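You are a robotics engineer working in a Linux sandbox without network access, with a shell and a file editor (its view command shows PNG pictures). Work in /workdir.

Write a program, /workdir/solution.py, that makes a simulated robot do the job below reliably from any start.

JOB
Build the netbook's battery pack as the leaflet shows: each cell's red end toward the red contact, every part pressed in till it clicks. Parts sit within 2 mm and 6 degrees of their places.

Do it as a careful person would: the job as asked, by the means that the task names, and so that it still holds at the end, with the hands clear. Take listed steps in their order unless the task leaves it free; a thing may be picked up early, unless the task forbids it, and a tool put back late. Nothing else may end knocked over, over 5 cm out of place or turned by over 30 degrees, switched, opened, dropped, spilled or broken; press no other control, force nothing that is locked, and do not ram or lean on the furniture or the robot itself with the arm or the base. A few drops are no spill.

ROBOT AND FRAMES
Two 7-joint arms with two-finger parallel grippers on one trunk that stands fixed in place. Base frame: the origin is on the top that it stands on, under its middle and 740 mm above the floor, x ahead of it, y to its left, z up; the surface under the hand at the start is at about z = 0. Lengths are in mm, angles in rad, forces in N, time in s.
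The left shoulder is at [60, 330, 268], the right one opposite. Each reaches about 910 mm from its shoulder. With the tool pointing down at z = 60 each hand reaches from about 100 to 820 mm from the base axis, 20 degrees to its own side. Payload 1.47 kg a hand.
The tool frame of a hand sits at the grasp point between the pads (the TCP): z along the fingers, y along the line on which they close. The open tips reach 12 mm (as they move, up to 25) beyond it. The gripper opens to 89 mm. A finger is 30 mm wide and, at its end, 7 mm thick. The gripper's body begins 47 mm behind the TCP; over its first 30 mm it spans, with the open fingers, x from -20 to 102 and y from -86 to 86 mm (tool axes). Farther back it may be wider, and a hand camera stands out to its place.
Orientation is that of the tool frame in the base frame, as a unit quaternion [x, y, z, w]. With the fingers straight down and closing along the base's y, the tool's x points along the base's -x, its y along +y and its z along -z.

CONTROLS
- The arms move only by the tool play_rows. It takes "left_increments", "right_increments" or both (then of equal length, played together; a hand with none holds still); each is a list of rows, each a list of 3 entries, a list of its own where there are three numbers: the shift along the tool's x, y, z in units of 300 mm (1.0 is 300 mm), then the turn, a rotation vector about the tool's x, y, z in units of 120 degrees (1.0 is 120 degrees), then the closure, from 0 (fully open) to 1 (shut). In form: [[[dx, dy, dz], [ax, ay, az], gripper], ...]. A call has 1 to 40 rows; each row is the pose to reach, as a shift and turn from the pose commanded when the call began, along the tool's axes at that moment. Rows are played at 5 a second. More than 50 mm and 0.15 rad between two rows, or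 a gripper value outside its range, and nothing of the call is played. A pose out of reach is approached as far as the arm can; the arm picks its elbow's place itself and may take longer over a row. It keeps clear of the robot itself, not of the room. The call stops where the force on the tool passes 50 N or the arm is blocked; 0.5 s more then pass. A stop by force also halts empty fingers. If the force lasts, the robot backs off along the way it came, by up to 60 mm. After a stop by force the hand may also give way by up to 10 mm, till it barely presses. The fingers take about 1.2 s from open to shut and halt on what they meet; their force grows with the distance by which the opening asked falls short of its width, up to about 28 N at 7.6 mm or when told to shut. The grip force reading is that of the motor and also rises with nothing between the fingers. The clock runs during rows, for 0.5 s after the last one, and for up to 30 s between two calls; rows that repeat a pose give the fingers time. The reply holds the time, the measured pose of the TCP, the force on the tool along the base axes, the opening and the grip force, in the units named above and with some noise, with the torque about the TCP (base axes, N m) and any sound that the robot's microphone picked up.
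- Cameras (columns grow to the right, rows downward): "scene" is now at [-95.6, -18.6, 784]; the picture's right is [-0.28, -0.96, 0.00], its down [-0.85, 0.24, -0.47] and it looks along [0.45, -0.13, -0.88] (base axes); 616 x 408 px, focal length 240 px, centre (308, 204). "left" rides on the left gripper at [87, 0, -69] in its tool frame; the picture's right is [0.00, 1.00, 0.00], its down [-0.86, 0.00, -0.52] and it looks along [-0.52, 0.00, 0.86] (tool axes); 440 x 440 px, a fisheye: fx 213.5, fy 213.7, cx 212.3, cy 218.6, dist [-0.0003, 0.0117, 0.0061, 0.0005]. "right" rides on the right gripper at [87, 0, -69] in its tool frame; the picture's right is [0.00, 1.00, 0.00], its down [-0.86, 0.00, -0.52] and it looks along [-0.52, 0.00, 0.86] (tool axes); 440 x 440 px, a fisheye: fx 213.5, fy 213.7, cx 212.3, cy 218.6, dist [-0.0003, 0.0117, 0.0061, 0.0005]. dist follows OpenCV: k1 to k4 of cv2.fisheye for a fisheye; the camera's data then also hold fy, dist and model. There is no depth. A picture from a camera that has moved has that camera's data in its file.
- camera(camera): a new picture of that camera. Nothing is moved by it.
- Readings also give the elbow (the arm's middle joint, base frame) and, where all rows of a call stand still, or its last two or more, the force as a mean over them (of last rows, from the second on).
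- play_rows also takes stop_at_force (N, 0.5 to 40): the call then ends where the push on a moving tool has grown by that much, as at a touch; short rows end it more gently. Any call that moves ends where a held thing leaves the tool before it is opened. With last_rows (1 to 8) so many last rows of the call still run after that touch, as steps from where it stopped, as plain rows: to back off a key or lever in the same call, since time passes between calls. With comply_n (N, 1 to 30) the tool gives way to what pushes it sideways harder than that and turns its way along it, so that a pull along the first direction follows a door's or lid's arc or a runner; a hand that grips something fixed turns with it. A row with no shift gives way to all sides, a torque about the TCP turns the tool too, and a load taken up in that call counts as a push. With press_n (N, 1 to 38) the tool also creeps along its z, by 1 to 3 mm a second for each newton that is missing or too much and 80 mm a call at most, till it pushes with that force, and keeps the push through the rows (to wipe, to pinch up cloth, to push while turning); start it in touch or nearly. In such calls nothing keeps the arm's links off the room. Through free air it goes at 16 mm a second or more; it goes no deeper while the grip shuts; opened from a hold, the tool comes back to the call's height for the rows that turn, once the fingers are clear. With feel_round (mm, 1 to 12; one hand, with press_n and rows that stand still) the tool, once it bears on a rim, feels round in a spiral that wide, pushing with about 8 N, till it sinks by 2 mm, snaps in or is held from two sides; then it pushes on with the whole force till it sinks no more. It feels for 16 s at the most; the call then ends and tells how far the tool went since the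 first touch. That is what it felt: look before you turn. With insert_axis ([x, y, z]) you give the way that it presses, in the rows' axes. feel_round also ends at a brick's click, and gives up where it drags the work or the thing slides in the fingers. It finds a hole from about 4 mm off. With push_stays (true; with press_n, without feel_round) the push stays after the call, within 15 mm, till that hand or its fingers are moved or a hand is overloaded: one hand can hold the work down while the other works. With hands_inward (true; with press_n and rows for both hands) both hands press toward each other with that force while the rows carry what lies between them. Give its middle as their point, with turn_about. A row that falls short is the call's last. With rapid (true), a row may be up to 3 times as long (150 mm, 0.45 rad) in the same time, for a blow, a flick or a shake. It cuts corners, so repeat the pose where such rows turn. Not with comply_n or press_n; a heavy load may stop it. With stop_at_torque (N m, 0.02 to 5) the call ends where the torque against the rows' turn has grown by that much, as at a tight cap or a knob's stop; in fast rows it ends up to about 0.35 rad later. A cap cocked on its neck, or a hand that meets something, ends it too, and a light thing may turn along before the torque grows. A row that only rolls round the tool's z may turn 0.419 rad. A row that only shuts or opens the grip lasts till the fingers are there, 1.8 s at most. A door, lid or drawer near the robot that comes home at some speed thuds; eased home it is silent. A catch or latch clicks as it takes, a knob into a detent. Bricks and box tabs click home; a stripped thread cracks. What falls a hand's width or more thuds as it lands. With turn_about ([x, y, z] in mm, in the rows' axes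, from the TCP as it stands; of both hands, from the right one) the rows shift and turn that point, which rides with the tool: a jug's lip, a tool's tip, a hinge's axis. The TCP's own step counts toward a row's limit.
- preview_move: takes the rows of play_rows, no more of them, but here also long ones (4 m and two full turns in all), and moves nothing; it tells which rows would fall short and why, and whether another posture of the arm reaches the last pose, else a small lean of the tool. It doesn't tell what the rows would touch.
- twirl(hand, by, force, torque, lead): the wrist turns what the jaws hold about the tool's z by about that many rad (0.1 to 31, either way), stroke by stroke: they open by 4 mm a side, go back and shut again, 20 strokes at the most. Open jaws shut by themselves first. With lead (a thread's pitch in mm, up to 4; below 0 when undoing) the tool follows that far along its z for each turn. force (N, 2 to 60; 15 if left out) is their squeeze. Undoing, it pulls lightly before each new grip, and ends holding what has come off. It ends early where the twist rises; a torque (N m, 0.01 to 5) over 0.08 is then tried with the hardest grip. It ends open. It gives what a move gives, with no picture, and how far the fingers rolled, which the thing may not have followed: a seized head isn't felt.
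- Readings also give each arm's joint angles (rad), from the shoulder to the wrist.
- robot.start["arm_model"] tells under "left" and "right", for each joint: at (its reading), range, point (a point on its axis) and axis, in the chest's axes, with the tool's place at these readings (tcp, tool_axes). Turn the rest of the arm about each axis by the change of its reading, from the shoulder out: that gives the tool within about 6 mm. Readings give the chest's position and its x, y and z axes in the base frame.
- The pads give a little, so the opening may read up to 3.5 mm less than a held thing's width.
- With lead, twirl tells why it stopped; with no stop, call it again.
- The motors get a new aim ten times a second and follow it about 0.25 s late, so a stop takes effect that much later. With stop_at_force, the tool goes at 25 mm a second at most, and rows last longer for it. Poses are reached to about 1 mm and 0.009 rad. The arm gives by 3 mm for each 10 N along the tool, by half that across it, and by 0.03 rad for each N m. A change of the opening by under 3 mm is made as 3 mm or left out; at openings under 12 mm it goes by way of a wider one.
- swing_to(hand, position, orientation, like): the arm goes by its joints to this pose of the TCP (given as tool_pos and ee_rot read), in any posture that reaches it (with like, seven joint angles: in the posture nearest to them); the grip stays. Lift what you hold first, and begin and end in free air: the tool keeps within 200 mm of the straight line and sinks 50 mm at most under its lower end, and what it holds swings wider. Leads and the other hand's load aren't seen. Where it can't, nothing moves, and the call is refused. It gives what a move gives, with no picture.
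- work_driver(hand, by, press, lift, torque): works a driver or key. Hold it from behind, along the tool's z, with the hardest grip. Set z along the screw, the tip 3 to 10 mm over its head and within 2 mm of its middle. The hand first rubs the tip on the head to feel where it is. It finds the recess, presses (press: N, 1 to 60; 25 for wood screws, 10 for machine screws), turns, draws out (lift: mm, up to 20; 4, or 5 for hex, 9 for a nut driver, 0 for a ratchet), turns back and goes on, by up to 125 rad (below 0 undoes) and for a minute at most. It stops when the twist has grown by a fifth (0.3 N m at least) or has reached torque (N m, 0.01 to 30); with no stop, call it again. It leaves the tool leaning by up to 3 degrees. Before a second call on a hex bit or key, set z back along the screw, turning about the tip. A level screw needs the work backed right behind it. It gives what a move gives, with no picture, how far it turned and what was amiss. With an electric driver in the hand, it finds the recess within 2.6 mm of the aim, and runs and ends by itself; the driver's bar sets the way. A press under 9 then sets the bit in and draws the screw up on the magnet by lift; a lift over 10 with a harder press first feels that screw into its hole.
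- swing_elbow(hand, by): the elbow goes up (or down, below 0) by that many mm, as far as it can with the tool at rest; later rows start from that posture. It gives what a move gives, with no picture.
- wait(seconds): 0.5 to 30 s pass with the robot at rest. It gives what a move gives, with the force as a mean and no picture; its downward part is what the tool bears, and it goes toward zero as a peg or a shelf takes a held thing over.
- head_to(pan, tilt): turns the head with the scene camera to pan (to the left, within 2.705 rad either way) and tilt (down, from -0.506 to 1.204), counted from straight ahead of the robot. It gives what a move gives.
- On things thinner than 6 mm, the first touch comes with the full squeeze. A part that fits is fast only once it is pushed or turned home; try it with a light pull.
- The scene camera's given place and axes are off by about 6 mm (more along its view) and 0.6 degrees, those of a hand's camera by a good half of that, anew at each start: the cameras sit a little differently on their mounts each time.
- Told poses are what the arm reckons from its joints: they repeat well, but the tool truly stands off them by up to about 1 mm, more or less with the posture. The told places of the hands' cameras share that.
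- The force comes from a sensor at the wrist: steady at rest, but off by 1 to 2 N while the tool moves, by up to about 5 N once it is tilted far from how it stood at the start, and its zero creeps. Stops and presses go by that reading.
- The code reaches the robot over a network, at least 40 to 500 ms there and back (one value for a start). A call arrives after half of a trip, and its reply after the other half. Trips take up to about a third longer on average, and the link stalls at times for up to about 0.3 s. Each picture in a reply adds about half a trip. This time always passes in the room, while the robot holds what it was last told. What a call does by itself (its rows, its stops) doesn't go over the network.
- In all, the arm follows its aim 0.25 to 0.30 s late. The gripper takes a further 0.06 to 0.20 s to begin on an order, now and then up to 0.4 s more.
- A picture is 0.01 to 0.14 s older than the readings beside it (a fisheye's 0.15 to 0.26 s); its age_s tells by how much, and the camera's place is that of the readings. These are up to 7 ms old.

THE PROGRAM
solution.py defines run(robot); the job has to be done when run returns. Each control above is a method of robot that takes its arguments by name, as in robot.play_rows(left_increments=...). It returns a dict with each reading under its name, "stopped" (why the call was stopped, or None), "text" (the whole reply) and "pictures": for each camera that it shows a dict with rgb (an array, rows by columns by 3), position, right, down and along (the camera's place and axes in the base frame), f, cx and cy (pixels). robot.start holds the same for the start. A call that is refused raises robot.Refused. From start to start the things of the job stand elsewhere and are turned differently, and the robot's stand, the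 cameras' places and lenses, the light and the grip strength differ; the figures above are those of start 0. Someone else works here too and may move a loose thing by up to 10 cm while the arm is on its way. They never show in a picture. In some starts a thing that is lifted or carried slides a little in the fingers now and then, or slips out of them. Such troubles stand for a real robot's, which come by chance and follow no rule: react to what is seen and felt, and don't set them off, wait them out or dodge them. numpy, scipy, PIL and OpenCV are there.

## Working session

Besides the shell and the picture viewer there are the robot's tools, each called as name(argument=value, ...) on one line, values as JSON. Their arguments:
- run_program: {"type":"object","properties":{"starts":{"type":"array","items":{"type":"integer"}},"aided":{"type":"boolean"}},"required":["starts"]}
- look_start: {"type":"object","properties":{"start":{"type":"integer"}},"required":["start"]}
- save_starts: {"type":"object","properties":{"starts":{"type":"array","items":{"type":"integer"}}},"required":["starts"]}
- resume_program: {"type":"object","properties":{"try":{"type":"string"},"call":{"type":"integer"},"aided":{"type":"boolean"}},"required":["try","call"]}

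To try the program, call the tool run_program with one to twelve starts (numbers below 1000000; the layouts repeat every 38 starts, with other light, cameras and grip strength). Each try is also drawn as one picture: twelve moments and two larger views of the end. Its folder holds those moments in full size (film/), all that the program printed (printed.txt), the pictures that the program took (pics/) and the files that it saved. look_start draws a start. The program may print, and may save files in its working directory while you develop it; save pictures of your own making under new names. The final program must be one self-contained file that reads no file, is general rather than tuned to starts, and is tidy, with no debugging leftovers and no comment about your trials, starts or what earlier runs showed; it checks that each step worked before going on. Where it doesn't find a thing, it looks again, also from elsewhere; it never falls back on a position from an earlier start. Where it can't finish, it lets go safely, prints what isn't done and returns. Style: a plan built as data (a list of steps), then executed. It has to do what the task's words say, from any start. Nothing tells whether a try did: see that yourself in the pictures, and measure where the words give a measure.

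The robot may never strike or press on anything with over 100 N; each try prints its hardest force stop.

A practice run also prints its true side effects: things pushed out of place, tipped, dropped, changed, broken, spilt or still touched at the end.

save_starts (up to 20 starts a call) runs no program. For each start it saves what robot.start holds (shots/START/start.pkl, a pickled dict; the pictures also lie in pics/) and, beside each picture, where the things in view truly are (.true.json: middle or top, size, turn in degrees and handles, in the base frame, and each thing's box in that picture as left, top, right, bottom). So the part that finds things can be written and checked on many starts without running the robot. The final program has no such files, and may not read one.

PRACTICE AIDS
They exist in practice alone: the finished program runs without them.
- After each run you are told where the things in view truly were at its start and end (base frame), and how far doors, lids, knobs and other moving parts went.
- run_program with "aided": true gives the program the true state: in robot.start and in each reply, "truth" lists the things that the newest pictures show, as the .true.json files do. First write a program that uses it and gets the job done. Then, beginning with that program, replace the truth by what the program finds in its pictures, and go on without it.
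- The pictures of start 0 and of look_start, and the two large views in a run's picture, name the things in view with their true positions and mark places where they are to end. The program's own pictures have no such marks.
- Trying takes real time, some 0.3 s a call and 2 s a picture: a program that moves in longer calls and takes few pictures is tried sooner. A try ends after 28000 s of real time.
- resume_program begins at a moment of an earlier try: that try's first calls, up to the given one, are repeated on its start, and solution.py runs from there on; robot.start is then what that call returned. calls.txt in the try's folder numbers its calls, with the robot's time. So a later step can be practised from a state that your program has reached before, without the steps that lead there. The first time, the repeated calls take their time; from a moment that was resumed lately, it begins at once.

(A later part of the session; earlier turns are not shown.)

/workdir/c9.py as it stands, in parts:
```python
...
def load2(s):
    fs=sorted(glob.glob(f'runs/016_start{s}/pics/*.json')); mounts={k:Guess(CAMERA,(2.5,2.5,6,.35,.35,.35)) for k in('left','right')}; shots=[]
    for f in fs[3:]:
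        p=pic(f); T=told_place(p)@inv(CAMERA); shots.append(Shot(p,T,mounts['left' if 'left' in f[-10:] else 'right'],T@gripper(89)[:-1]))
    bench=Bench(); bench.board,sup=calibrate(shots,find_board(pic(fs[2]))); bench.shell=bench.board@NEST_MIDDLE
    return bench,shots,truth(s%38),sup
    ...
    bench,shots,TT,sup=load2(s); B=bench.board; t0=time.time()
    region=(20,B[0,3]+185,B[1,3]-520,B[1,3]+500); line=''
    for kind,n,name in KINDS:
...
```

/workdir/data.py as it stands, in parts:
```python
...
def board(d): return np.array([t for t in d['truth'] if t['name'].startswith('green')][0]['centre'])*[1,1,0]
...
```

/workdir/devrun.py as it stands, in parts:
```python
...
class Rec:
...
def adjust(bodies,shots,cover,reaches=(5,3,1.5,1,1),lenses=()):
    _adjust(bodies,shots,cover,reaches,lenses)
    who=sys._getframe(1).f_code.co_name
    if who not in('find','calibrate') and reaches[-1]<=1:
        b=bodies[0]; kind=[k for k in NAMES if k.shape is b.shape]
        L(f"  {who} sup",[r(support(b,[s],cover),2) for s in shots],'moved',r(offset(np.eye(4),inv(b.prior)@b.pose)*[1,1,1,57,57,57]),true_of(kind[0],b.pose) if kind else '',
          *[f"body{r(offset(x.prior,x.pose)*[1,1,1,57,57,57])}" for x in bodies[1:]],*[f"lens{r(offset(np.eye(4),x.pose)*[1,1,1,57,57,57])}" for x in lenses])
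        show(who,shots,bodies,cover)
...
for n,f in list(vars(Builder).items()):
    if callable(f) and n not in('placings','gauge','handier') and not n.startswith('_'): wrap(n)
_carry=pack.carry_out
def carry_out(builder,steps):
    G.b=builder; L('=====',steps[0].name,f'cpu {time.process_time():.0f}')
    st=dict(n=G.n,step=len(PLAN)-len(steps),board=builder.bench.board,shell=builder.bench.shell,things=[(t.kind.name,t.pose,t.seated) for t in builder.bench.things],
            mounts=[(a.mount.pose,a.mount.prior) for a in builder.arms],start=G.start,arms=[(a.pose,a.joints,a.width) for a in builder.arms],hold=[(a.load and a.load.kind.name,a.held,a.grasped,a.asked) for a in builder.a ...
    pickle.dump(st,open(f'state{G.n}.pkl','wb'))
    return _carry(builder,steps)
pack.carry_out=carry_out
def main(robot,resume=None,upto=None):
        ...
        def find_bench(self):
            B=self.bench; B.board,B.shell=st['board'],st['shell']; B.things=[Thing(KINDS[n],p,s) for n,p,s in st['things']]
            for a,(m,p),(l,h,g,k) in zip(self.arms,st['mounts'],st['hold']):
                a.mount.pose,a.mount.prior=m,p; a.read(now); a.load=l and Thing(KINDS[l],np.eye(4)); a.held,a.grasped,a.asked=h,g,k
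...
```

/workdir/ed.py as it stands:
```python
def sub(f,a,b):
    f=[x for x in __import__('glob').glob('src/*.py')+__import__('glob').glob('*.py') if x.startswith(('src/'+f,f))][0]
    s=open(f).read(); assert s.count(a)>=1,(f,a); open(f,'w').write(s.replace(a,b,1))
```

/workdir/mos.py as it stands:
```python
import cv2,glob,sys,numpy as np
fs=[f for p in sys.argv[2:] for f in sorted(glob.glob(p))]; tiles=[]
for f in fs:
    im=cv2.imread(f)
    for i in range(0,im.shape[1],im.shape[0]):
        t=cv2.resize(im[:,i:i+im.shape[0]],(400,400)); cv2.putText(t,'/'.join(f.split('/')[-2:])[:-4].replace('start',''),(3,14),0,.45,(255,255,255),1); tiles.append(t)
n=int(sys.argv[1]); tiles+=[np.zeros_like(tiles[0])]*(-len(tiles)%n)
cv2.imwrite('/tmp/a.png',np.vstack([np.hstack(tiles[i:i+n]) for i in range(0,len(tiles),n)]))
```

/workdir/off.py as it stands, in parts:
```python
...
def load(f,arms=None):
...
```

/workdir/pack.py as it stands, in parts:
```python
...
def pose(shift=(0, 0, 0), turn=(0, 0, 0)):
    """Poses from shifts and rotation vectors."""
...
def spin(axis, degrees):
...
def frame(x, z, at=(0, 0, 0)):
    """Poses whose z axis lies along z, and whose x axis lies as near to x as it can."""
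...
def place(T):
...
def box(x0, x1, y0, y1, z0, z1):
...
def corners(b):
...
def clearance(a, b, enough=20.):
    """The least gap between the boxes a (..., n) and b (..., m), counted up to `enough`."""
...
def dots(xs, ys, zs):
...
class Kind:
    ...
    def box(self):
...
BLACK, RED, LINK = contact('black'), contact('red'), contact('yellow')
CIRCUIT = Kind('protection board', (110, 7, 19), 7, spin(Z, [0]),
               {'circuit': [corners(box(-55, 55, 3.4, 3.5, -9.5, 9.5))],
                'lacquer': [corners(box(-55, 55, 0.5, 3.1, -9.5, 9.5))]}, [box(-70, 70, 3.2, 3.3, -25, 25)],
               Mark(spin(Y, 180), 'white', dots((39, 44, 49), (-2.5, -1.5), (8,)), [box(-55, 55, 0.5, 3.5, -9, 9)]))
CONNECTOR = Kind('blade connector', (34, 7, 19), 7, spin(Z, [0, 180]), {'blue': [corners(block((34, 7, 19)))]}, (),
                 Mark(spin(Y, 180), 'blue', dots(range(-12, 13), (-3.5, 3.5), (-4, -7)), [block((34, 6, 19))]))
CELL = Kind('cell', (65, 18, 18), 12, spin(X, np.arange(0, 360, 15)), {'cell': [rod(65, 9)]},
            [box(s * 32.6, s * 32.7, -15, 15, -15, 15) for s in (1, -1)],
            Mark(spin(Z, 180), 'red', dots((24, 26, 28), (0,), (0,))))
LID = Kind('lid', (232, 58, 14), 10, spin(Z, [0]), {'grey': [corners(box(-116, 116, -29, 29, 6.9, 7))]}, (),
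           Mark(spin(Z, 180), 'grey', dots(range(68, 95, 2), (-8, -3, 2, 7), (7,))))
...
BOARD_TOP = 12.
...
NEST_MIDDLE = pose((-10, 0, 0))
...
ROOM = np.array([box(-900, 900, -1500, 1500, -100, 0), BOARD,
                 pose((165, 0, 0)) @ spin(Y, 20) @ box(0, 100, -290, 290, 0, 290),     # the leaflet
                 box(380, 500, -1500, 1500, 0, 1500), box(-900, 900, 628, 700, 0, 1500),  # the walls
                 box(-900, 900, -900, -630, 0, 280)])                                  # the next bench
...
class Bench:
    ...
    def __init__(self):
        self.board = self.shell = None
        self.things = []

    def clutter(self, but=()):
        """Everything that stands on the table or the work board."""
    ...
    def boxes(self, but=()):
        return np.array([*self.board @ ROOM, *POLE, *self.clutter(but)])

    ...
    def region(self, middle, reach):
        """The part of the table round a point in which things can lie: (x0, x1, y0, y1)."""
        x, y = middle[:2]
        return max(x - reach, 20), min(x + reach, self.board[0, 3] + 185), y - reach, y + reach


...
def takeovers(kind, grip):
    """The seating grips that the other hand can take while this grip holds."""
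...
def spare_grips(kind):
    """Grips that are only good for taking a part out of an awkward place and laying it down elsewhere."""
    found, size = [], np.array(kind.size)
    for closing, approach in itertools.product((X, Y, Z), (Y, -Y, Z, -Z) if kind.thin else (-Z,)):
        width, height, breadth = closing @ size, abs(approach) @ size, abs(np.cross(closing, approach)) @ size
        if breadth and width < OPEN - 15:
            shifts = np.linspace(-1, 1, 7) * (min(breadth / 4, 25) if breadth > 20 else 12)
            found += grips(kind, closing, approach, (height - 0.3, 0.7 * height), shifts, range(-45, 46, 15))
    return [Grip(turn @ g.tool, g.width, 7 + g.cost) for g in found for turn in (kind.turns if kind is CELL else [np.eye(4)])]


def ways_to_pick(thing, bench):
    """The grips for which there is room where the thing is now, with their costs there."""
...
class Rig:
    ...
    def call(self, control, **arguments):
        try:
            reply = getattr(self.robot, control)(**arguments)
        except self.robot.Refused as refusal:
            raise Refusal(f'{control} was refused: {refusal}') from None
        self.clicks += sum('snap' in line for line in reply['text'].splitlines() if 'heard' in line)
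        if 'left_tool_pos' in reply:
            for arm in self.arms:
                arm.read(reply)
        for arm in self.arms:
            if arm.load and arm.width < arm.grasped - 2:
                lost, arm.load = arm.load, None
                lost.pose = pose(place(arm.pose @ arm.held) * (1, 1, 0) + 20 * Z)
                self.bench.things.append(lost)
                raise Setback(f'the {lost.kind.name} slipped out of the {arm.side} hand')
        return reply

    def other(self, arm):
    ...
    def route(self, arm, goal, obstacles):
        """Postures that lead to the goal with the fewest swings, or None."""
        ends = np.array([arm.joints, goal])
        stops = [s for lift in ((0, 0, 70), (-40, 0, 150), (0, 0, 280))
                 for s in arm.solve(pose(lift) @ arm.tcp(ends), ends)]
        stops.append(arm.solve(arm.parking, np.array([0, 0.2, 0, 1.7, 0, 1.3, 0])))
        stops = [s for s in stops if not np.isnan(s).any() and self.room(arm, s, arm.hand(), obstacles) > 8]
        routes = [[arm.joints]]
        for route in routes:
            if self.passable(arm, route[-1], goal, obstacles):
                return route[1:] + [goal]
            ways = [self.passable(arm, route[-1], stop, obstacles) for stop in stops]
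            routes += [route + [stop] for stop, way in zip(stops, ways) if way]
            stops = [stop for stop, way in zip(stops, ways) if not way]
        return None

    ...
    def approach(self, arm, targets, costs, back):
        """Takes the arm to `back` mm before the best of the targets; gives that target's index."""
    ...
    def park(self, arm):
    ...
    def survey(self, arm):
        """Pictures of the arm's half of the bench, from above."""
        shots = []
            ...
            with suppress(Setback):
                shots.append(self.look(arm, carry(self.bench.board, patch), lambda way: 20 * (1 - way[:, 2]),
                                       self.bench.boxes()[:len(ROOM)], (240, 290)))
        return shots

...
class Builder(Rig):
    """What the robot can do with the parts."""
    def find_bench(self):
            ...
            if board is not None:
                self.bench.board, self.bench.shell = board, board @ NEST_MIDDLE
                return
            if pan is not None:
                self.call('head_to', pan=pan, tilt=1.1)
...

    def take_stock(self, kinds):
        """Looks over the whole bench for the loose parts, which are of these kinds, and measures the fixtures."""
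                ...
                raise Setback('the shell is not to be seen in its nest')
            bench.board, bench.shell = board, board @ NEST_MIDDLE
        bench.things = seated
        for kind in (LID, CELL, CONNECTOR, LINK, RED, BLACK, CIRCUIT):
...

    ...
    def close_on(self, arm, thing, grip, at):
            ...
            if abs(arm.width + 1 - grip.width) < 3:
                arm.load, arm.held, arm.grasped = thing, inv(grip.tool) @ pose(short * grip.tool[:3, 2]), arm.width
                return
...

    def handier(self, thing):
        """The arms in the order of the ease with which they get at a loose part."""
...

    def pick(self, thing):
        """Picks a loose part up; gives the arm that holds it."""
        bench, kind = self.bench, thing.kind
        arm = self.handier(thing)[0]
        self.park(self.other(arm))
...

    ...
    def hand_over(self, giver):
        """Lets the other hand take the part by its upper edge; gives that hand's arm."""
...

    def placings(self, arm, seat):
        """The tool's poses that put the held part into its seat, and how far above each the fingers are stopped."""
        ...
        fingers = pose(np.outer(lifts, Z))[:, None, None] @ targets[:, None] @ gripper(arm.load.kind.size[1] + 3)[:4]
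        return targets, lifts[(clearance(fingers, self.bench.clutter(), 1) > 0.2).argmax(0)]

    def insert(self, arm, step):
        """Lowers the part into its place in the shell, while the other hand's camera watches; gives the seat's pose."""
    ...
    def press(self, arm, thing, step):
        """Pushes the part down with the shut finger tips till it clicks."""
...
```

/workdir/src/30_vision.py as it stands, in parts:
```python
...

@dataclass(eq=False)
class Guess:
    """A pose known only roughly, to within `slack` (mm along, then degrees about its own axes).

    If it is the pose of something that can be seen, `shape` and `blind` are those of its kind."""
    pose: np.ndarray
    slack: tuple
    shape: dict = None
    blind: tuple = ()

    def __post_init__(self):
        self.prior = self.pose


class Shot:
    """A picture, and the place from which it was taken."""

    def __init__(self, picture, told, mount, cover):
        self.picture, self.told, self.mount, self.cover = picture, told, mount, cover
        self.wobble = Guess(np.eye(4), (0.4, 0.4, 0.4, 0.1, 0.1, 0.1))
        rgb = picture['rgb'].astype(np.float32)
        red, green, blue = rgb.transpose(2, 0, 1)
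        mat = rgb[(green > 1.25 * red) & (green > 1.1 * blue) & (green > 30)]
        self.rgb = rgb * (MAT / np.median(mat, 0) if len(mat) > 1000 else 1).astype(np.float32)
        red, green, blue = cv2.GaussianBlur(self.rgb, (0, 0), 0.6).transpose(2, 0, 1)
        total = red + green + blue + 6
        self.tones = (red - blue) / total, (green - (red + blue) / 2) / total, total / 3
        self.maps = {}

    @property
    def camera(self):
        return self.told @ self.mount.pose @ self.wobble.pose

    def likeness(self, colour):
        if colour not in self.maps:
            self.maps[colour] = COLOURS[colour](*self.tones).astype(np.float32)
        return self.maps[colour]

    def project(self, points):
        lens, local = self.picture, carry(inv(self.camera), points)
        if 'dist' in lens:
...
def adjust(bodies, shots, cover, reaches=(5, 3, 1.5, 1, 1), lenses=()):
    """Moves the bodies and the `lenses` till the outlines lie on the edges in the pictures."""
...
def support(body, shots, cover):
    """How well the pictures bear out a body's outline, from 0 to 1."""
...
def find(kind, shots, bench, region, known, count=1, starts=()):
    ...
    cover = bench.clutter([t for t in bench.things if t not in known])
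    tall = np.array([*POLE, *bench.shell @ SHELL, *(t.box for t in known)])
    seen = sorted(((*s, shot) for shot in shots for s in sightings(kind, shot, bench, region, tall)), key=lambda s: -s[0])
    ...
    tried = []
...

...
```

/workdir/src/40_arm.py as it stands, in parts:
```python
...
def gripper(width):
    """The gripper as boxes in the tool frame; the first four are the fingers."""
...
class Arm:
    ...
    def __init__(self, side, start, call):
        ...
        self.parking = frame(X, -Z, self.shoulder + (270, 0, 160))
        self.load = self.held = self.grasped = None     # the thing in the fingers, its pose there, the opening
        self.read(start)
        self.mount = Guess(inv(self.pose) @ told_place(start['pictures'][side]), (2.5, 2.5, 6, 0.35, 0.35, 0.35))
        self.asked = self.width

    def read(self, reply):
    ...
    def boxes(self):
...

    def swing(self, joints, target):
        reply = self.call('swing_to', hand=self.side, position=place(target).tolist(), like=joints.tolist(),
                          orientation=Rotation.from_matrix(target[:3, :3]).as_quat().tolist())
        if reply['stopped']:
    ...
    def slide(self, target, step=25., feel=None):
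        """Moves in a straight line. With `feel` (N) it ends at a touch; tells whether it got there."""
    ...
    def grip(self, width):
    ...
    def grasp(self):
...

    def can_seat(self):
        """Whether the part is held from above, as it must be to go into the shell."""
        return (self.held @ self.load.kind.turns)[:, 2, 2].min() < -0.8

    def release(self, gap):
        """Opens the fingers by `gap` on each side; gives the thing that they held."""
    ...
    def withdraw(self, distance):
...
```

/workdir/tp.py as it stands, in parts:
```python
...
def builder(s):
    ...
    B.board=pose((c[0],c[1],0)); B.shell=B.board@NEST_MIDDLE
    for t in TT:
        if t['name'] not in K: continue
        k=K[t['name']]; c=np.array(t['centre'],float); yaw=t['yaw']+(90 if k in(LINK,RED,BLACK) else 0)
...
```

```bash
cd /workdir && export OMP_NUM_THREADS=1 OPENBLAS_NUM_THREADS=1 && python3 - <<'EOF'
from ed import sub
sub('20','''                 pose((165, 0, 0)) @ spin(Y, 20) @ box(0, 100, -290, 290, 0, 290),     # the leaflet
''','')
sub('20','''POLE = ''','''LEAF = spin(Y, 20) @ box(0, 0.1, -210, 210, 0, 282)     # the leaflet's face, from the middle of its foot
LEAFLET = np.array([pose((93, 0, 0)) @ spin(Z, turn) @ pose((-93, 0, 0)) @ spin(Y, 20) @ box(-3, 3, -215, 215, 0, 285)
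                    for turn in (0, 180)])
POLE = ''')
sub('20','''        self.board = self.shell = None
        self.things = []
''','''        self.board = self.shell = self.leaflet = None
        self.things = []

    def furniture(self):
        """The table, the work board, and what stands round them."""
        return np.array([*self.board @ ROOM, *self.leaflet @ LEAFLET, *POLE])
''')
sub('20','np.array([*self.board @ ROOM, *POLE, *self.clutter(but)])','np.concatenate([self.furniture(), self.clutter(but)])')
sub('20','self.board[0, 3] + 185','self.board[0, 3] + 350')
sub('30','np.array([*POLE, *bench.shell','np.array([*bench.furniture()[2:], *bench.shell')
sub('50','self.bench.boxes()[:len(ROOM)]','self.bench.furniture()')
open('src/30_vision.py','a').write('''

def find_leaflet(shots, board):
    """The pose of the leaflet, which stands somewhere behind the work board."""
    guesses = [Guess(board @ pose((175, y, 0)), (10, 30, 0.01, 0.01, 0.01, 2), {'white': [corners(LEAF)]})
               for y in range(-90, 91, 30)]
    for guess in guesses:
        adjust([guess], shots, (), (20, 12, 8, 4, 2))
    return max(guesses, key=lambda guess: support(guess, shots, ())).pose
''')
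sub('60','''                self.bench.board, self.bench.shell = board, board @ NEST_MIDDLE
''','''                self.bench.board, self.bench.shell = board, board @ NEST_MIDDLE
                self.bench.leaflet = board @ pose((165, 0, 0)) @ np.diag([1, 1.4, 1, 1])     # it may stand to either side
''')
sub('60','''            bench.board, bench.shell = board, board @ NEST_MIDDLE
        bench.things = seated''','''            bench.board, bench.shell, bench.leaflet = board, board @ NEST_MIDDLE, find_leaflet(shots, board)
        bench.things = seated''')
sub('45','(height - 0.3, 0.7 * height)','{height - 0.3, 0.7 * height, min(6, height - 0.3)}')
sub('50','''        stops = [s for s in stops if not''','''        stops += [start + lift for start in (arm.joints, ends.mean(0), goal)
                  for lift in ((0, -0.3, 0, -0.1, 0, 0, 0), (0, -0.6, 0, -0.5, 0, 0, 0))] + arm.trail[:-7:-1]
        stops = [s for s in stops if not''')
sub('40','''        self.asked = self.width
''','''        self.asked, self.trail = self.width, []     # the opening last asked for, the postures swung from
''')
sub('40','''    def swing(self, joints, target):
''','''    def swing(self, joints, target):
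        self.trail.append(self.joints)
''')
sub('40','''    def can_seat(self):
        """Whether the part is held from above, as it must be to go into the shell."""
        return (self.held @ self.load.kind.turns)[:, 2, 2].min() < -0.8

''','')
sub('50','arm.width < arm.grasped - 2','arm.width < 2')
sub('40','''self.load = self.held = self.grasped = None     # the thing in the fingers, its pose there, the opening''','''self.load = self.held = None    # the thing in the fingers, and its pose in the tool's frame''')
sub('60','''                arm.load, arm.held, arm.grasped = thing, inv(grip.tool) @ pose(short * grip.tool[:3, 2]), arm.width''','''                arm.load, arm.held = thing, inv(arm.pose) @ at
                arm.held[1, 3] = 0''')
sub('60','''    def placings(self''','''    def lay_down(self, arm):
        """Puts the part down on a free spot of the work board, and lets go of it."""
        bench, kind, ours = self.bench, arm.load.kind, inv(arm.held)
        self.park(self.other(arm))
        ways = spin(X, [0, 90, 180, 270]) if kind.thin else kind.turns
        rest = ways[(ways @ ours)[:, 2, 2].argmin()]
        height = BOARD_TOP + (9 if kind is CELL else abs(rest[2, :3]) @ kind.size / 2)
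        parts = np.array([bench.board @ pose(spot) @ spin(Z, yaw) @ rest for yaw in range(0, 360, 45)
                          for spot in dots(range(-110, 111, 20), range(-340, 341, 20), [height])])
        room = clearance((parts @ kind.box)[:, None], bench.clutter(), 45)
        room = np.minimum(room, 4 * clearance(parts[:, None] @ ours @ gripper(arm.width + 10), bench.boxes()[2:]))
        reach = norm(place(parts)[:, :2] - arm.shoulder[:2], axis=1)
        costs = np.where(room > 5, (45 - room) / 3 + abs(reach - 380) / 15, np.inf)
        part = parts[self.approach(arm, parts @ ours, costs, 45)]
        arm.slide(pose(-2 * Z) @ part @ ours, step=5, feel=3)
        thing = arm.release(4)
        thing.pose = part
        bench.things.append(thing)
        arm.withdraw(45)

    def can_seat(self, arm, step):
        """Whether the part is held from above and by its faces, and the fingers let it go deep enough."""
        targets, lifts = self.placings(arm, self.bench.shell @ step.seat)
        return targets[0, 2, 2] < -0.94 and abs(targets[0, :3, 1] @ (self.bench.shell @ step.seat)[:3, 1]) > 0.9 and lifts.min() <= step.drop

    def can_pass(self, arm):
        with suppress(Setback):
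            return arm.load.kind.thin and takeovers(arm.load.kind, arm.grasp())

    def back_off(self):
        """Lifts the hands that are down among the parts."""
        for arm in self.arms:
            if arm.pose[2, 3] < 75:
                arm.slide(pose(30 * Z) @ arm.pose, step=8, feel=8)

    def placings(self''')
sub('60',"""lifts[(clearance(fingers, self.bench.clutter(), 1) > 0.2).argmax(0)]""","""lifts[(clearance(fingers, self.bench.clutter(), 1) > 0.2).argmax(0)]""")
s=open('src/70_plan.py').read()
a=s.index('@dataclass')
s=s[:a]+'''@dataclass(eq=False)
class Step:
    """One part to be fitted."""
    name: str
    kind: Kind
    seat: np.ndarray        # its pose in the shell's frame
    entry: float = 12.      # how far above the seat it still touches nothing
    drop: float = 7.        # how far above the seat it may be let go
    push: tuple = (0, 0)    # where on its top it is pressed
    force: float = 30.      # and how hard at the most


PLAN = [
    Step('protection board', CIRCUIT, frame(-Y, Z, (-22.4, 25.5, 23.5))),
    Step('blade connector', CONNECTOR, frame(-Y, Z, (-22.4, -73, 23.5))),
    Step('black contact', BLACK, frame(X, Z, (5.75, 107.25, 23.5)), entry=22, push=(0, -5.5)),
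    Step('red contact', RED, frame(X, Z, (5.75, -107.25, 23.5)), entry=22, push=(0, 5.5)),
    *(Step(f'{side} link', LINK, frame(X, Z, (5.75, y, 23.5))) for side, y in (('left', 35.75), ('right', -35.75))),
    *(Step(f'{side} {row} cell', CELL, frame(-Y, Z, (x, y, 23)), entry=22, drop=16)
      for row, x in (('back', 15.95), ('front', -4.45)) for side, y in (('left', 71.5), ('middle', 0), ('right', -71.5))),
    Step('lid', LID, frame(-Y, Z, (0, 0, 30)), entry=15, force=40),
]


def advance(builder, steps, failures):
    """Does what comes next for the first of the steps; tells whether its part is then pressed in."""
    step, bench = steps[0], builder.bench
    arm = next((arm for arm in builder.arms if arm.load), None)
    if not arm:
        loose = [thing for thing in bench.things if thing.kind is step.kind and not thing.seated]
        if loose:
            builder.pick(min(loose, key=lambda t: min([way.cost for way in ways_to_pick(t, bench)], default=np.inf)), failures)
        else:
            builder.take_stock([s.kind for s in steps])
    elif failures < 3 and builder.can_seat(arm, step):
        builder.clicks = 0
        builder.press(arm, builder.insert(arm, step), step)
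        return True
    elif failures < 3 and builder.can_pass(arm):
        builder.hand_over(arm)
    else:
        builder.lay_down(arm)
    return False


def carry_out(builder, steps):
    """Does the first of the steps, trying again after setbacks; tells whether it is done."""
    failures = 0
    for _ in range(12):
        try:
            if advance(builder, steps, failures):
                return True
            failures = 0
        except Setback as setback:
            print(f'{steps[0].name}: {setback}')
            failures += 1
            with suppress(Setback):
                builder.back_off()
    return False


def run(robot):
    builder, steps = Builder(robot), list(PLAN)
    builder.find_bench()
    while steps and carry_out(builder, steps):
        print(f'{steps.pop(0).name}: pressed in')
    for arm in builder.arms:
        with suppress(Setback):
            if arm.load:
                builder.lay_down(arm)
        with suppress(Setback):
            builder.park(arm)
    if steps:
        print('not done:', ', '.join(step.name for step in steps))
'''
open('src/70_plan.py','w').write(s)
sub('60','def pick(self, thing):','def pick(self, thing, failures):')
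sub('60','self.handier(thing)[0]','self.handier(thing)[failures // 2 % 2]')
sub('devrun.py','''_carry=pack.carry_out
def carry_out(builder,steps):''','''_carry=pack.advance
def advance(builder,steps,failures):''')
sub('devrun.py','''    return _carry(builder,steps)
pack.carry_out=carry_out''','''    return _carry(builder,steps,failures)
pack.advance=advance''')
sub('devrun.py',"shell=builder.bench.shell,","shell=builder.bench.shell,leaflet=builder.bench.leaflet,")
sub('devrun.py',"a.held,a.grasped,a.asked) for","a.held,None,a.asked) for")
sub('devrun.py',"B.board,B.shell=st['board'],st['shell']","B.board,B.shell,B.leaflet=st['board'],st['shell'],st['leaflet']")
sub('off.py',"B.board,B.shell=st['board'],st['shell']","B.board,B.shell,B.leaflet=st['board'],st['shell'],st['leaflet']")
sub('devrun.py',"'gauge','handier')","'gauge','handier','can_seat','can_pass')")
sub('devrun.py',"if who not in('find','calibrate')","if who not in('find','calibrate','find_leaflet')")
sub('tp.py',"    for t in TT:\n","    l=[t for t in TT if 'leaflet' in t['name']][0]; B.leaflet=pose((*l['centre'][:2],0))@spin(Z,l['yaw']+90)@pose((-92.5,0,0))\n    for t in TT:\n")
sub('c9.py',"bench.shell=bench.board@NEST_MIDDLE","bench.shell=bench.board@NEST_MIDDLE; bench.leaflet=find_leaflet(shots,bench.board)")
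sub('c9.py',"region=(20,B[0,3]+185,B[1,3]-520,B[1,3]+500)","region=bench.region(place(B),520)")
EOF
./build.sh; (python3 o2.py 0 8 10 12 14 16 > /tmp/o2a.txt 2>&1 &) ; time timeout 560 python3 o2.py 21 22 26 27 32 34  > /tmp/o2b.txt 2>&1; sleep 15; cat /tmp/o2a.txt /tmp/o2b.txt
```

```text
0  red [333, 157]:lokc6 prot[266, 253]:rokFAR blad[127, 38]:lokc7
8  blac[322, 56]:lokc7 yell[496, 230]*:lok[ 0.7  2.4  1.9 -0.4] cell[221, -230]:rok[-0.7  2.9  2.4 -0.7] cell[132, -65]:lokFAR blad[185, 100]*:lok[ 0.7  2.5  2.9 -0.6]
10  yell[420, 53]:rokc7 cell[345, -405]:rok[ 0.   2.6 -2.9 -0.4] cell[167, -327]:lokFAR blad[200, 189]:rokFAR
12  yell[450, 30]*:lokc10 cell[116, -223]:rokc9
14  cell[203, -298]:lokFAR
16  cell[271, -417]:rok[ 0.   2.6  2.8 -0.7] blad[141, 263]:lokc11[-0.7  2.5 -2.6 -1.1]
21  cell[230, -325]:rok[ 0.   2.7  2.8 -0.7]
22  cell[241, -385]:rok[-0.7  2.5 -2.9 -0.8] cell[346, -341]:rok[ 0.   2.6 -2.8 -0.4] cell[179, -484]:rok[ 0.   2.6 -2.9 -0.7] blad[116, 127]:lokc11
26  cell[210, -172]:rok[ 0.   2.6 -2.8 -0.7] blad[200, 233]:rokFAR
27  cell[402, -212]:rok[ 0.7  2.4  2.6 -0.5] blad[194, 164]:lok[ 0.   2.6 -2.8 -0.7]
32  cell[216, -386]:lokFAR blad[264, 252]:lok[ 0.   2.5  2.9 -0.8]
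34  yell[315, 265]:rokFAR cell[158, -310]:rokc9[-0.7  2.6 -2.7 -0.9]
real	3m8.678s
user	2m55.744s
sys	0m9.914s
```

run_program(starts=[1,2,3,4], aided=true)

```text
start 1: the program ran to its end; ended at 329 s after 169 calls; force stops 0; side effects: none; picture: runs/020_start1/film.png
truly, at the start (base frame, mm): black contact middle [482.0, 209.0, 15.0], turned 8.0 degrees; link contact middle [430.0, 202.0, 15.0], turned 74.0 degrees; link contact middle [348.0, 360.0, 15.0], turned 52.0 degrees; red contact middle [455.0, 377.0, 15.0], turned 49.0 degrees; lithium cell middle [400.0, -201.0, 21.0], turned 109.0 degrees; lithium cell middle [451.0, -364.0, 21.0], turned 119.0 degrees; lithium cell middle [466.0, -189.0, 21.0], turned 108.0 degrees; lithium cell middle [294.0, -324.0, 21.0], turned -112.0 degrees; lithium cell middle [137.0, -42.0, 9.0], turned -30.0 degrees; lithium cell middle [236.0, -309.0, 21.0], turned -78.0 degrees; protection board middle [325.0, 250.0, 25.0], turned -90.0 degrees; blade connector middle [269.0, -32.0, 15.0], turned 64.0 degrees; battery lid middle [440.0, 5.0, 19.0], turned -90.0 degrees; battery shell middle [330.0, 5.0, 23.0], turned -90.0 degrees; green work board middle [340.0, 5.0, 10.0], turned -90.0 degrees; battery leaflet middle [614.0, 29.0, 133.0], turned -89.0 degrees
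truly, at the end (base frame, mm): black contact middle [482.0, 209.0, 15.0], turned 8.0 degrees; link contact middle [430.0, 202.0, 15.0], turned 74.0 degrees; link contact middle [348.0, 360.0, 15.0], turned 52.0 degrees; red contact middle [455.0, 377.0, 15.0], turned 49.0 degrees; lithium cell middle [400.0, -201.0, 21.0], turned 109.0 degrees; lithium cell middle [451.0, -364.0, 21.0], turned 119.0 degrees; lithium cell middle [466.0, -189.0, 21.0], turned 108.0 degrees; lithium cell middle [294.0, -324.0, 21.0], turned -112.0 degrees; lithium cell middle [137.0, -42.0, 9.0], turned -30.0 degrees; lithium cell middle [236.0, -309.0, 21.0], turned -78.0 degrees; protection board middle [325.0, 250.0, 25.0], turned -90.0 degrees; blade connector middle [269.0, -32.0, 15.0], turned 64.0 degrees; battery lid middle [440.0, 5.0, 19.0], turned -90.0 degrees
protection board: the protection board has been moved
protection board: the protection board has been moved
protection board: the protection board has been moved
protection board: the protection board has been moved
protection board: the protection board has been moved
protection board: the protection board has been moved
protection board: the protection board has been moved
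protection board: the protection board has been moved
protection board: the protection board has been moved
protection board: the protection board has been moved
protection board: the protection board has been moved
not done: protection board, blade connector, black contact, red contact, left link, right link, left back cell, middle back cell, right back cell, left front cell, middle front cell, right front cell, lid

start 2: the program ran to its end; ended at 741 s after 422 calls; force stops 0; side effects: none; picture: runs/020_start2/film.png
truly, at the start (base frame, mm): black contact middle [416.0, 148.0, 15.0], turned -106.0 degrees; link contact middle [358.0, 137.0, 15.0], turned -21.0 degrees; link contact middle [417.0, 248.0, 15.0], turned -108.0 degrees; red contact middle [325.0, 293.0, 15.0], turned -157.0 degrees; lithium cell middle [424.0, -240.0, 26.0], turned -90.0 degrees; lithium cell middle [392.0, -313.0, 21.0], turned 118.0 degrees; lithium cell middle [349.0, -240.0, 26.0], turned -90.0 degrees; lithium cell middle [488.0, -394.0, 21.0], turned 151.0 degrees; lithium cell middle [175.0, -166.0, 9.0], turned -83.0 degrees; lithium cell middle [227.0, -402.0, 21.0], turned 9.0 degrees; protection board middle [440.0, 203.0, 15.0], turned 5.0 degrees; blade connector middle [264.0, -27.0, 15.0], turned -37.0 degrees; battery lid middle [440.0, -45.0, 19.0], turned -90.0 degrees; battery shell middle [330.0, -45.0, 23.0], turned -90.0 degrees; green work board middle [340.0, -45.0, 10.0], turned -90.0 degrees; battery leaflet middle [605.0, -45.0, 133.0], turned -90.0 degrees
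truly, at the end (base frame, mm): black contact middle [335.0, 63.0, 24.0], turned -90.0 degrees; link contact middle [358.0, 137.0, 15.0], turned -21.0 degrees; link contact middle [417.0, 248.0, 15.0], turned -108.0 degrees; red contact middle [325.0, 293.0, 15.0], turned -157.0 degrees; lithium cell middle [424.0, -240.0, 26.0], turned -90.0 degrees; lithium cell middle [392.0, -313.0, 21.0], turned 118.0 degrees; lithium cell middle [349.0, -240.0, 26.0], turned -90.0 degrees; lithium cell middle [488.0, -394.0, 21.0], turned 151.0 degrees; lithium cell middle [175.0, -166.0, 9.0], turned -83.0 degrees; lithium cell middle [227.0, -402.0, 21.0], turned 9.0 degrees; protection board middle [308.0, -20.0, 24.0], turned -90.0 degrees; blade connector middle [308.0, -117.0, 24.0], turned 90.0 degrees; battery lid middle [440.0, -45.0, 19.0], turned -90.0 degrees
protection board: pressed in
blade connector: the blade connector slipped out of the right hand
blade connector: pressed in
black contact: the black contact slipped out of the left hand
black contact: the black contact is no longer where it was
black contact: the black contact did not click
black contact: the black contact is no longer where it was
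black contact: the black contact is no longer where it was
not done: black contact, red contact, left link, right link, left back cell, middle back cell, right back cell, left front cell, middle front cell, right front cell, lid

start 3: the program ran to its end; ended at 754 s after 427 calls; force stops 0; side effects: none; picture: runs/020_start3/film.png
truly, at the start (base frame, mm): black contact middle [247.0, 58.0, 15.0], turned -81.0 degrees; link contact middle [239.0, 116.0, 15.0], turned -116.0 degrees; link contact middle [353.0, 301.0, 3.0], turned -103.0 degrees; red contact middle [299.0, 240.0, 15.0], turned 154.0 degrees; lithium cell middle [330.0, -267.0, 21.0], turned 81.0 degrees; lithium cell middle [471.0, -398.0, 9.0], turned 83.0 degrees; lithium cell middle [299.0, -290.0, 26.0], turned -90.0 degrees; lithium cell middle [333.0, -379.0, 21.0], turned -47.0 degrees; lithium cell middle [116.0, -153.0, 16.0], turned 1.0 degrees; lithium cell middle [183.0, -213.0, 21.0], turned 177.0 degrees; protection board middle [378.0, 206.0, 15.0], turned 14.0 degrees; blade connector middle [191.0, -5.0, 15.0], turned 43.0 degrees; battery lid middle [374.0, -76.0, 19.0], turned 88.0 degrees; battery leaflet middle [565.0, -83.0, 133.0], turned -91.0 degrees; battery shell middle [280.0, -95.0, 23.0], turned -90.0 degrees; green work board middle [290.0, -95.0, 10.0], turned -90.0 degrees
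truly, at the end (base frame, mm): black contact middle [285.0, 12.0, 24.0], turned -90.0 degrees; link contact middle [239.0, 116.0, 15.0], turned -116.0 degrees; link contact middle [353.0, 301.0, 3.0], turned -103.0 degrees; red contact middle [299.0, 240.0, 15.0], turned 154.0 degrees; lithium cell middle [330.0, -267.0, 21.0], turned 81.0 degrees; lithium cell middle [471.0, -398.0, 9.0], turned 83.0 degrees; lithium cell middle [299.0, -290.0, 26.0], turned -90.0 degrees; lithium cell middle [333.0, -379.0, 21.0], turned -47.0 degrees; lithium cell middle [116.0, -153.0, 16.0], turned 1.0 degrees; lithium cell middle [183.0, -213.0, 21.0], turned 177.0 degrees; protection board middle [258.0, -70.0, 24.0], turned -90.0 degrees; blade connector middle [258.0, -167.0, 24.0], turned -90.0 degrees; battery lid middle [374.0, -76.0, 19.0], turned 88.0 degrees
protection board: the right hand cannot get there
protection board: the right hand cannot get there
protection board: the right hand cannot get there
protection board: pressed in
blade connector: pressed in
black contact: the black contact did not click
black contact: the black contact is no longer where it was
black contact: there is no room for the fingers at the black contact
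black contact: there is no room for the fingers at the black contact
black contact: the black contact is no longer where it was
black contact: the black contact has been moved
black contact: the left hand cannot get there
black contact: the black contact is no longer where it was
not done: black contact, red contact, left link, right link, left back cell, middle back cell, right back cell, left front cell, middle front cell, right front cell, lid

start 4: the program ran to its end; ended at 246 s after 141 calls; force stops 0; side effects: none; picture: runs/020_start4/film.png
truly, at the start (base frame, mm): black contact middle [461.0, 106.0, 15.0], turned -76.0 degrees; link contact middle [470.0, 173.0, 15.0], turned -51.0 degrees; link contact middle [378.0, 234.0, 15.0], turned 130.0 degrees; red contact middle [304.0, 245.0, 15.0], turned -170.0 degrees; lithium cell middle [416.0, -202.0, 21.0], turned -4.0 degrees; lithium cell middle [313.0, -356.0, 21.0], turned 88.0 degrees; lithium cell middle [349.0, -240.0, 26.0], turned -90.0 degrees; lithium cell middle [411.0, -454.0, 9.0], turned -4.0 degrees; lithium cell middle [193.0, -180.0, 21.0], turned -109.0 degrees; lithium cell middle [208.0, -371.0, 21.0], turned 117.0 degrees; protection board middle [339.0, 331.0, 15.0], turned -8.0 degrees; blade connector middle [176.0, 95.0, 3.0], turned -95.0 degrees; battery lid middle [440.0, -45.0, 19.0], turned -90.0 degrees; battery shell middle [330.0, -45.0, 23.0], turned -90.0 degrees; green work board middle [340.0, -45.0, 10.0], turned -90.0 degrees; battery leaflet middle [615.0, -49.0, 133.0], turned -90.0 degrees
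truly, at the end (base frame, mm): black contact middle [461.0, 106.0, 15.0], turned -76.0 degrees; link contact middle [470.0, 173.0, 15.0], turned -51.0 degrees; link contact middle [378.0, 234.0, 15.0], turned 130.0 degrees; red contact middle [304.0, 245.0, 15.0], turned -169.0 degrees; lithium cell middle [416.0, -202.0, 21.0], turned -4.0 degrees; lithium cell middle [313.0, -356.0, 21.0], turned 88.0 degrees; lithium cell middle [349.0, -240.0, 26.0], turned -90.0 degrees; lithium cell middle [411.0, -454.0, 9.0], turned -4.0 degrees; lithium cell middle [193.0, -180.0, 21.0], turned -109.0 degrees; lithium cell middle [208.0, -371.0, 21.0], turned 117.0 degrees; protection board middle [502.0, 201.0, 3.0], turned -88.0 degrees; blade connector middle [176.0, 95.0, 3.0], turned -95.0 degrees; battery lid middle [440.0, -45.0, 19.0], turned -90.0 degrees
protection board: the protection board slipped out of the left hand
protection board: there is no room for the fingers at the protection board
protection board: there is no room for the fingers at the protection board
protection board: there is no room for the fingers at the protection board
protection board: there is no room for the fingers at the protection board
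protection board: there is no room for the fingers at the protection board
protection board: there is no room for the fingers at the protection board
protection board: there is no room for the fingers at the protection board
protection board: there is no room for the fingers at the protection board
protection board: there is no room for the fingers at the protection board
not done: protection board, blade connector, black contact, red contact, left link, right link, left back cell, middle back cell, right back cell, left front cell, middle front cell, right front cell, lid
```

```bash
cd /workdir
for s in 2 4; do grep -B9 -m2 "SETBACK.*slipped" runs/020_start$s/log.txt | grep -v "SETBACK hand_over\|^--" | cut -c1-200; echo; done; grep -B12 "black contact slipped" runs/020_start2/log.txt | head -12 | cut -c1-200
```

```text
#110 211s    rows r n1 d[0.7, -0.1, -0.1] a[-0.1, 0.2, 0.0] feel 6 -> [258.9, -33.6, 54.9] F[-0.4, 0.4, 0.0] w43.1 
#111 212s    rows r n1 d[-0.5, -0.2, -0.1] a[0.2, 0.0, 0.0] feel 6 -> [257.4, -34.6, 55.5] F[-0.4, 0.4, 0.0] w43.1 
#112 213s    rows r n4 d[0.8, 0.0, 15.4] a[0.2, 0.1, 0.0] feel 4 -> [258.5, -34.1, 39.6] F[-0.3, 0.2, 0.1] w43.1 
#113 214s    rows r n1 d[-0.0, -0.0, 0.0] a[0.0, -0.0, 0.0] feel None -> [258.5, -34.1, 39.8] F[-0.3, 0.1, 0.3] w34.0 
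#114 216s    rows r n6 d[0.2, 0.1, -45.0] a[0.0, -0.0, -0.0] feel None -> [258.3, -33.7, 84.9] F[-0.4, 0.5, -0.3] w34.0 
#114 216s ===== blade connector cpu 79
#114 216s hand_over right 
#114 216s present right 
#115 218s    swing r [259.0, -34.0, 155.0] q[1.0, -0.3, -0.0, 2.6, -0.0, 0.9, 0.1] dq0.04 w0.0 stopped (right hand): the held thing left the tool; the commanded pose is now the measured one
#115 218s SETBACK present the blade connector slipped out of the right hand

#59 119s    rows l n1 d[0.1, -0.4, 23.9] a[-0.0, 0.4, -0.2] feel 6 -> [392.5, 323.7, 54.8] F[-0.2, 0.5, -0.1] w28.9 
#60 120s    rows l n1 d[0.1, -0.2, 0.4] a[-0.1, -0.0, -0.1] feel 6 -> [393.1, 324.2, 54.5] F[-0.5, 0.1, -0.4] w28.9 
#61 122s    rows l n4 d[-0.4, 0.1, 15.5] a[-0.2, -0.2, 0.4] feel 4 -> [392.5, 323.9, 38.7] F[0.0, 0.5, -0.5] w28.9 
#62 123s    rows l n1 d[0.0, 0.0, 0.0] a[0.0, -0.0, 0.0] feel None -> [392.4, 324.0, 38.7] F[-0.1, 0.8, -0.4] w18.8 
#63 125s    rows l n6 d[0.2, 0.4, -45.0] a[-0.0, -0.0, 0.0] feel None -> [392.3, 323.8, 84.2] F[-0.2, 0.2, -0.4] w18.8 
#63 125s ===== protection board cpu 69
#63 125s hand_over left 
#63 125s present left 
#64 127s    swing l [359.0, -274.0, 146.0] q[1.2, 0.5, 0.0, 1.8, -1.2, 0.5, 0.1] dq0.61 w0.0 stopped (left hand): the held thing left the tool; the commanded pose is now the measured one
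#64 127s SETBACK present the protection board slipped out of the left hand

#184 325s    rows l n1 d[0.0, 0.0, 0.0] a[-0.0, -0.0, -0.0] feel None -> [399.2, 219.5, 61.3] F[0.3, 0.3, -0.3] w51.1 
#185 327s    swing l [409.0, 126.0, 76.0] q[0.8, 0.2, 0.0, 2.3, -0.6, 1.0, -0.7] dq0.04 w51.1 
#187 328s   pick sup [0.61, 0.55, 0.35] moved [-0.1, -0.0, 0.0, 0.0, 0.1, -0.1] err[-0.1, 0.0, -0.1] true yaw-106.0 tilt90 lens[-0.3, -0.1, -0.0, 0.0, -0.0, -0.0] lens[0.1, -0.1, 0.0, 0.0, 0.0, 0.0]
#187 328s close_on left w41.0 gap5 cost6.7 tool [0.0, 26.2, -3.1] x[0.0, -0.5, -0.87] z[0.0, -0.87, 0.5]
#188 331s    rows l n2 d[0.2, 0.3, 27.3] a[0.2, 0.1, -0.2] feel 6 -> [412.7, 139.0, 51.7] F[0.4, 0.1, -0.3] w51.1 
#189 332s    rows l n3 d[-0.4, -0.1, 12.4] a[-0.2, -0.0, 0.1] feel 4 -> [415.0, 145.3, 41.5] F[0.5, 0.1, -0.6] w51.1 
#190 334s    rows l n1 d[-0.0, 0.0, 0.0] a[-0.0, -0.0, 0.0] feel None -> [415.1, 145.4, 41.5] F[0.3, 0.2, -0.2] w40.5 
#191 336s    rows l n6 d[-22.3, 0.0, -39.1] a[-0.0, 0.0, 0.0] feel None -> [414.5, 144.4, 85.8] F[0.3, 0.0, -0.4] w27.6 stopped in row 6 (left hand): the held thing left the tool; 
#191 336s ===== black contact cpu 98
#191 336s hand_over left 
#191 336s present left 
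#192 339s    swing l [316.0, -227.0, 102.0] q[1.3, 0.5, 0.0, 2.1, -1.9, 0.7, -0.7] dq0.02 w0.0 
```

```bash
cd /workdir && grep -B24 -m1 "SETBACK press" runs/020_start3/log.txt | cut -c1-230; echo; grep -B6 -m1 "SETBACK approach\|cannot get" runs/020_start3/log.txt | cut -c1-200; grep -m2 "pick sup" runs/020_start1/log.txt | cut -c1-150
```

```text
#260 449s   gauge sup [0.6, 0.32] moved [-2.0, 0.0, 0.3, 0.0, -1.6, -0.0] err[0.7, -0.2, 0.0] true yaw-90.0 tilt179 body[-0.1, -0.1, 0.0, -0.0, -0.0, 0.0] lens[-0.2, -0.3, 0.3, 0.1, -0.1, -0.1] lens[0.1, -0.0, 0.0, 0.0, 0.0, 0.0]
#261 451s    rows r n1 d[-3.1, 0.3, 6.6] a[0.3, 1.5, -0.0] feel 6 -> [282.1, 12.0, 74.5] F[0.1, -0.4, 0.1] w5.0 
#262 452s    rows r n1 d[0.2, 0.3, -0.2] a[-0.5, 0.2, -0.0] feel 6 -> [282.1, 11.1, 74.3] F[0.4, -0.2, 0.1] w5.0 
#263 453s    rows r n1 d[0.1, -0.3, -0.2] a[0.1, -0.2, -0.0] feel 6 -> [282.1, 11.1, 74.3] F[0.4, -0.2, 0.0] w5.0 
#264 453s    rows r n1 d[0.1, -0.3, -0.2] a[0.1, -0.1, -0.0] feel 6 -> [282.2, 12.2, 75.1] F[0.0, -0.6, 0.3] w5.0 
#265 456s    rows r n6 d[-0.2, 0.5, 16.4] a[-0.0, 0.3, -0.2] feel 5 -> [282.7, 11.6, 58.4] F[-0.2, -0.3, 0.2] w5.0 stopped in row 6 (right hand): the force on the tool changed
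#266 457s    rows r n1 d[0.0, -0.0, 0.0] a[0.0, -0.0, 0.0] feel None -> [282.8, 11.6, 58.4] F[0.0, -0.5, 0.3] w10.8 
#266 457s press right 
#267 458s    rows r n3 d[0.4, 0.0, -11.2] a[0.0, -0.0, 0.0] feel None -> [282.7, 11.4, 70.7] F[0.3, -0.5, 0.0] w10.8 
#268 460s    rows r n1 d[0.0, 0.0, 0.0] a[0.0, -0.0, 0.0] feel None -> [282.6, 11.3, 70.5] F[0.0, -0.4, -0.1] w0.0 
#269 460s    rows r n1 d[2.5, 5.1, 5.9] a[0.1, -1.8, 0.4] feel 6 -> [285.3, 6.4, 64.0] F[0.0, -0.5, 0.2] w0.0 
#270 462s    rows r n3 d[0.1, 0.2, 7.8] a[-0.0, -0.1, -0.1] feel 3 -> [285.5, 5.9, 57.0] F[0.1, -0.4, 0.3] w0.0 
#271 463s    rows r n1 d[-0.1, -0.3, 1.5] a[-0.0, -0.1, -0.1] feel None -> [285.7, 6.3, 56.3] F[-0.9, -1.5, 4.6] w0.0 
#272 464s    rows r n1 d[-0.3, 0.1, 1.5] a[-0.1, 0.3, -0.1] feel None -> [285.8, 6.6, 56.2] F[-0.1, -0.9, 5.9] w0.0 
#273 465s    rows r n1 d[-0.4, 0.4, 1.5] a[-0.0, 0.0, 0.4] feel None -> [285.3, 6.5, 56.2] F[-1.3, -2.0, 9.2] w0.0 
#274 466s    rows r n1 d[0.1, 0.4, 1.5] a[-0.2, -0.1, -0.2] feel None -> [285.3, 6.6, 56.1] F[-3.4, -1.7, 13.3] w0.0 
#275 466s    rows r n1 d[0.1, 0.4, 1.5] a[-0.1, -0.1, -0.1] feel None -> [285.5, 6.7, 56.1] F[-3.9, -2.5, 15.5] w0.0 
#276 467s    rows r n1 d[-0.1, 0.5, 1.5] a[-0.0, -0.1, 0.5] feel None -> [285.6, 6.8, 56.0] F[-3.5, -3.0, 18.9] w0.0 
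#277 468s    rows r n1 d[-0.2, 0.6, 1.5] a[0.0, 0.2, 0.0] feel None -> [285.6, 6.8, 56.0] F[-4.5, -4.0, 21.8] w0.0 
#278 469s    rows r n1 d[-0.2, 0.6, 1.5] a[-0.0, 0.0, -0.2] feel None -> [285.5, 6.8, 55.9] F[-5.5, -4.4, 25.7] w0.0 
#279 470s    rows r n1 d[-0.1, 0.6, 1.5] a[-0.1, -0.2, -0.2] feel None -> [285.5, 6.7, 55.9] F[-5.6, -3.1, 26.6] w0.0 
#280 471s    rows r n1 d[-0.1, 0.6, 1.5] a[-0.3, -0.2, -0.1] feel None -> [285.8, 6.7, 55.8] F[-6.5, -3.9, 29.2] w0.0 
#281 472s    rows r n1 d[-0.4, 0.5, 1.5] a[-0.1, 0.1, 0.2] feel None -> [285.8, 6.8, 55.8] F[-5.8, -3.7, 32.5] w0.0 
#282 473s    rows r n3 d[0.0, 0.0, -35.0] a[0.0, 0.0, -0.0] feel None -> [283.9, 1.9, 74.9] F[0.1, -0.4, -0.3] w0.0 
#282 473s SETBACK press the black contact did not click

#64 134s hand_over left 
#64 134s present left 
#65 136s    swing l [417.0, 216.0, 153.0] q[0.3, -0.2, -0.0, 2.5, -0.0, 0.9, 0.6] dq0.01 w18.7 
#66 139s    swing l [296.0, 55.0, 146.0] q[0.6, 0.3, 0.0, 2.0, 0.4, 1.5, -1.1] dq0.02 w18.7 
#68 140s   gauge sup [0.72] moved [0.1, -0.6, 0.0, 0.1, -0.3, 0.4] err[-1.0, -0.4, -0.5] true yaw-90.0 tilt45
#69 142s    rows r n1 d[0.0, -0.0, 0.0] a[0.0, -0.0, -0.0] feel None -> [329.7, -329.7, 428.2] F[0.2, 0.0, 0.4] w16.9 
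#69 142s SETBACK hand_over the right hand cannot get there
#58 135s   pick sup [0.4, 0.01, 0.0] moved [-0.1, -0.0, -0.0, -0.0, 0.0, 0.1] err[1.0, 1.3, -3.5] true yaw-90.0 tilt0 lens[0.0, 0.0, 0.0, -0.0, 0.0, -
#69 154s   pick sup [0.59, 0.15, 0.02] moved [-0.0, 0.0, -0.0, -0.0, 0.2, 0.1] err[-1.0, 1.1, -0.5] true yaw-90.0 tilt0 lens[0.0, 0.0, 0.0, -0.0, -0.0
```

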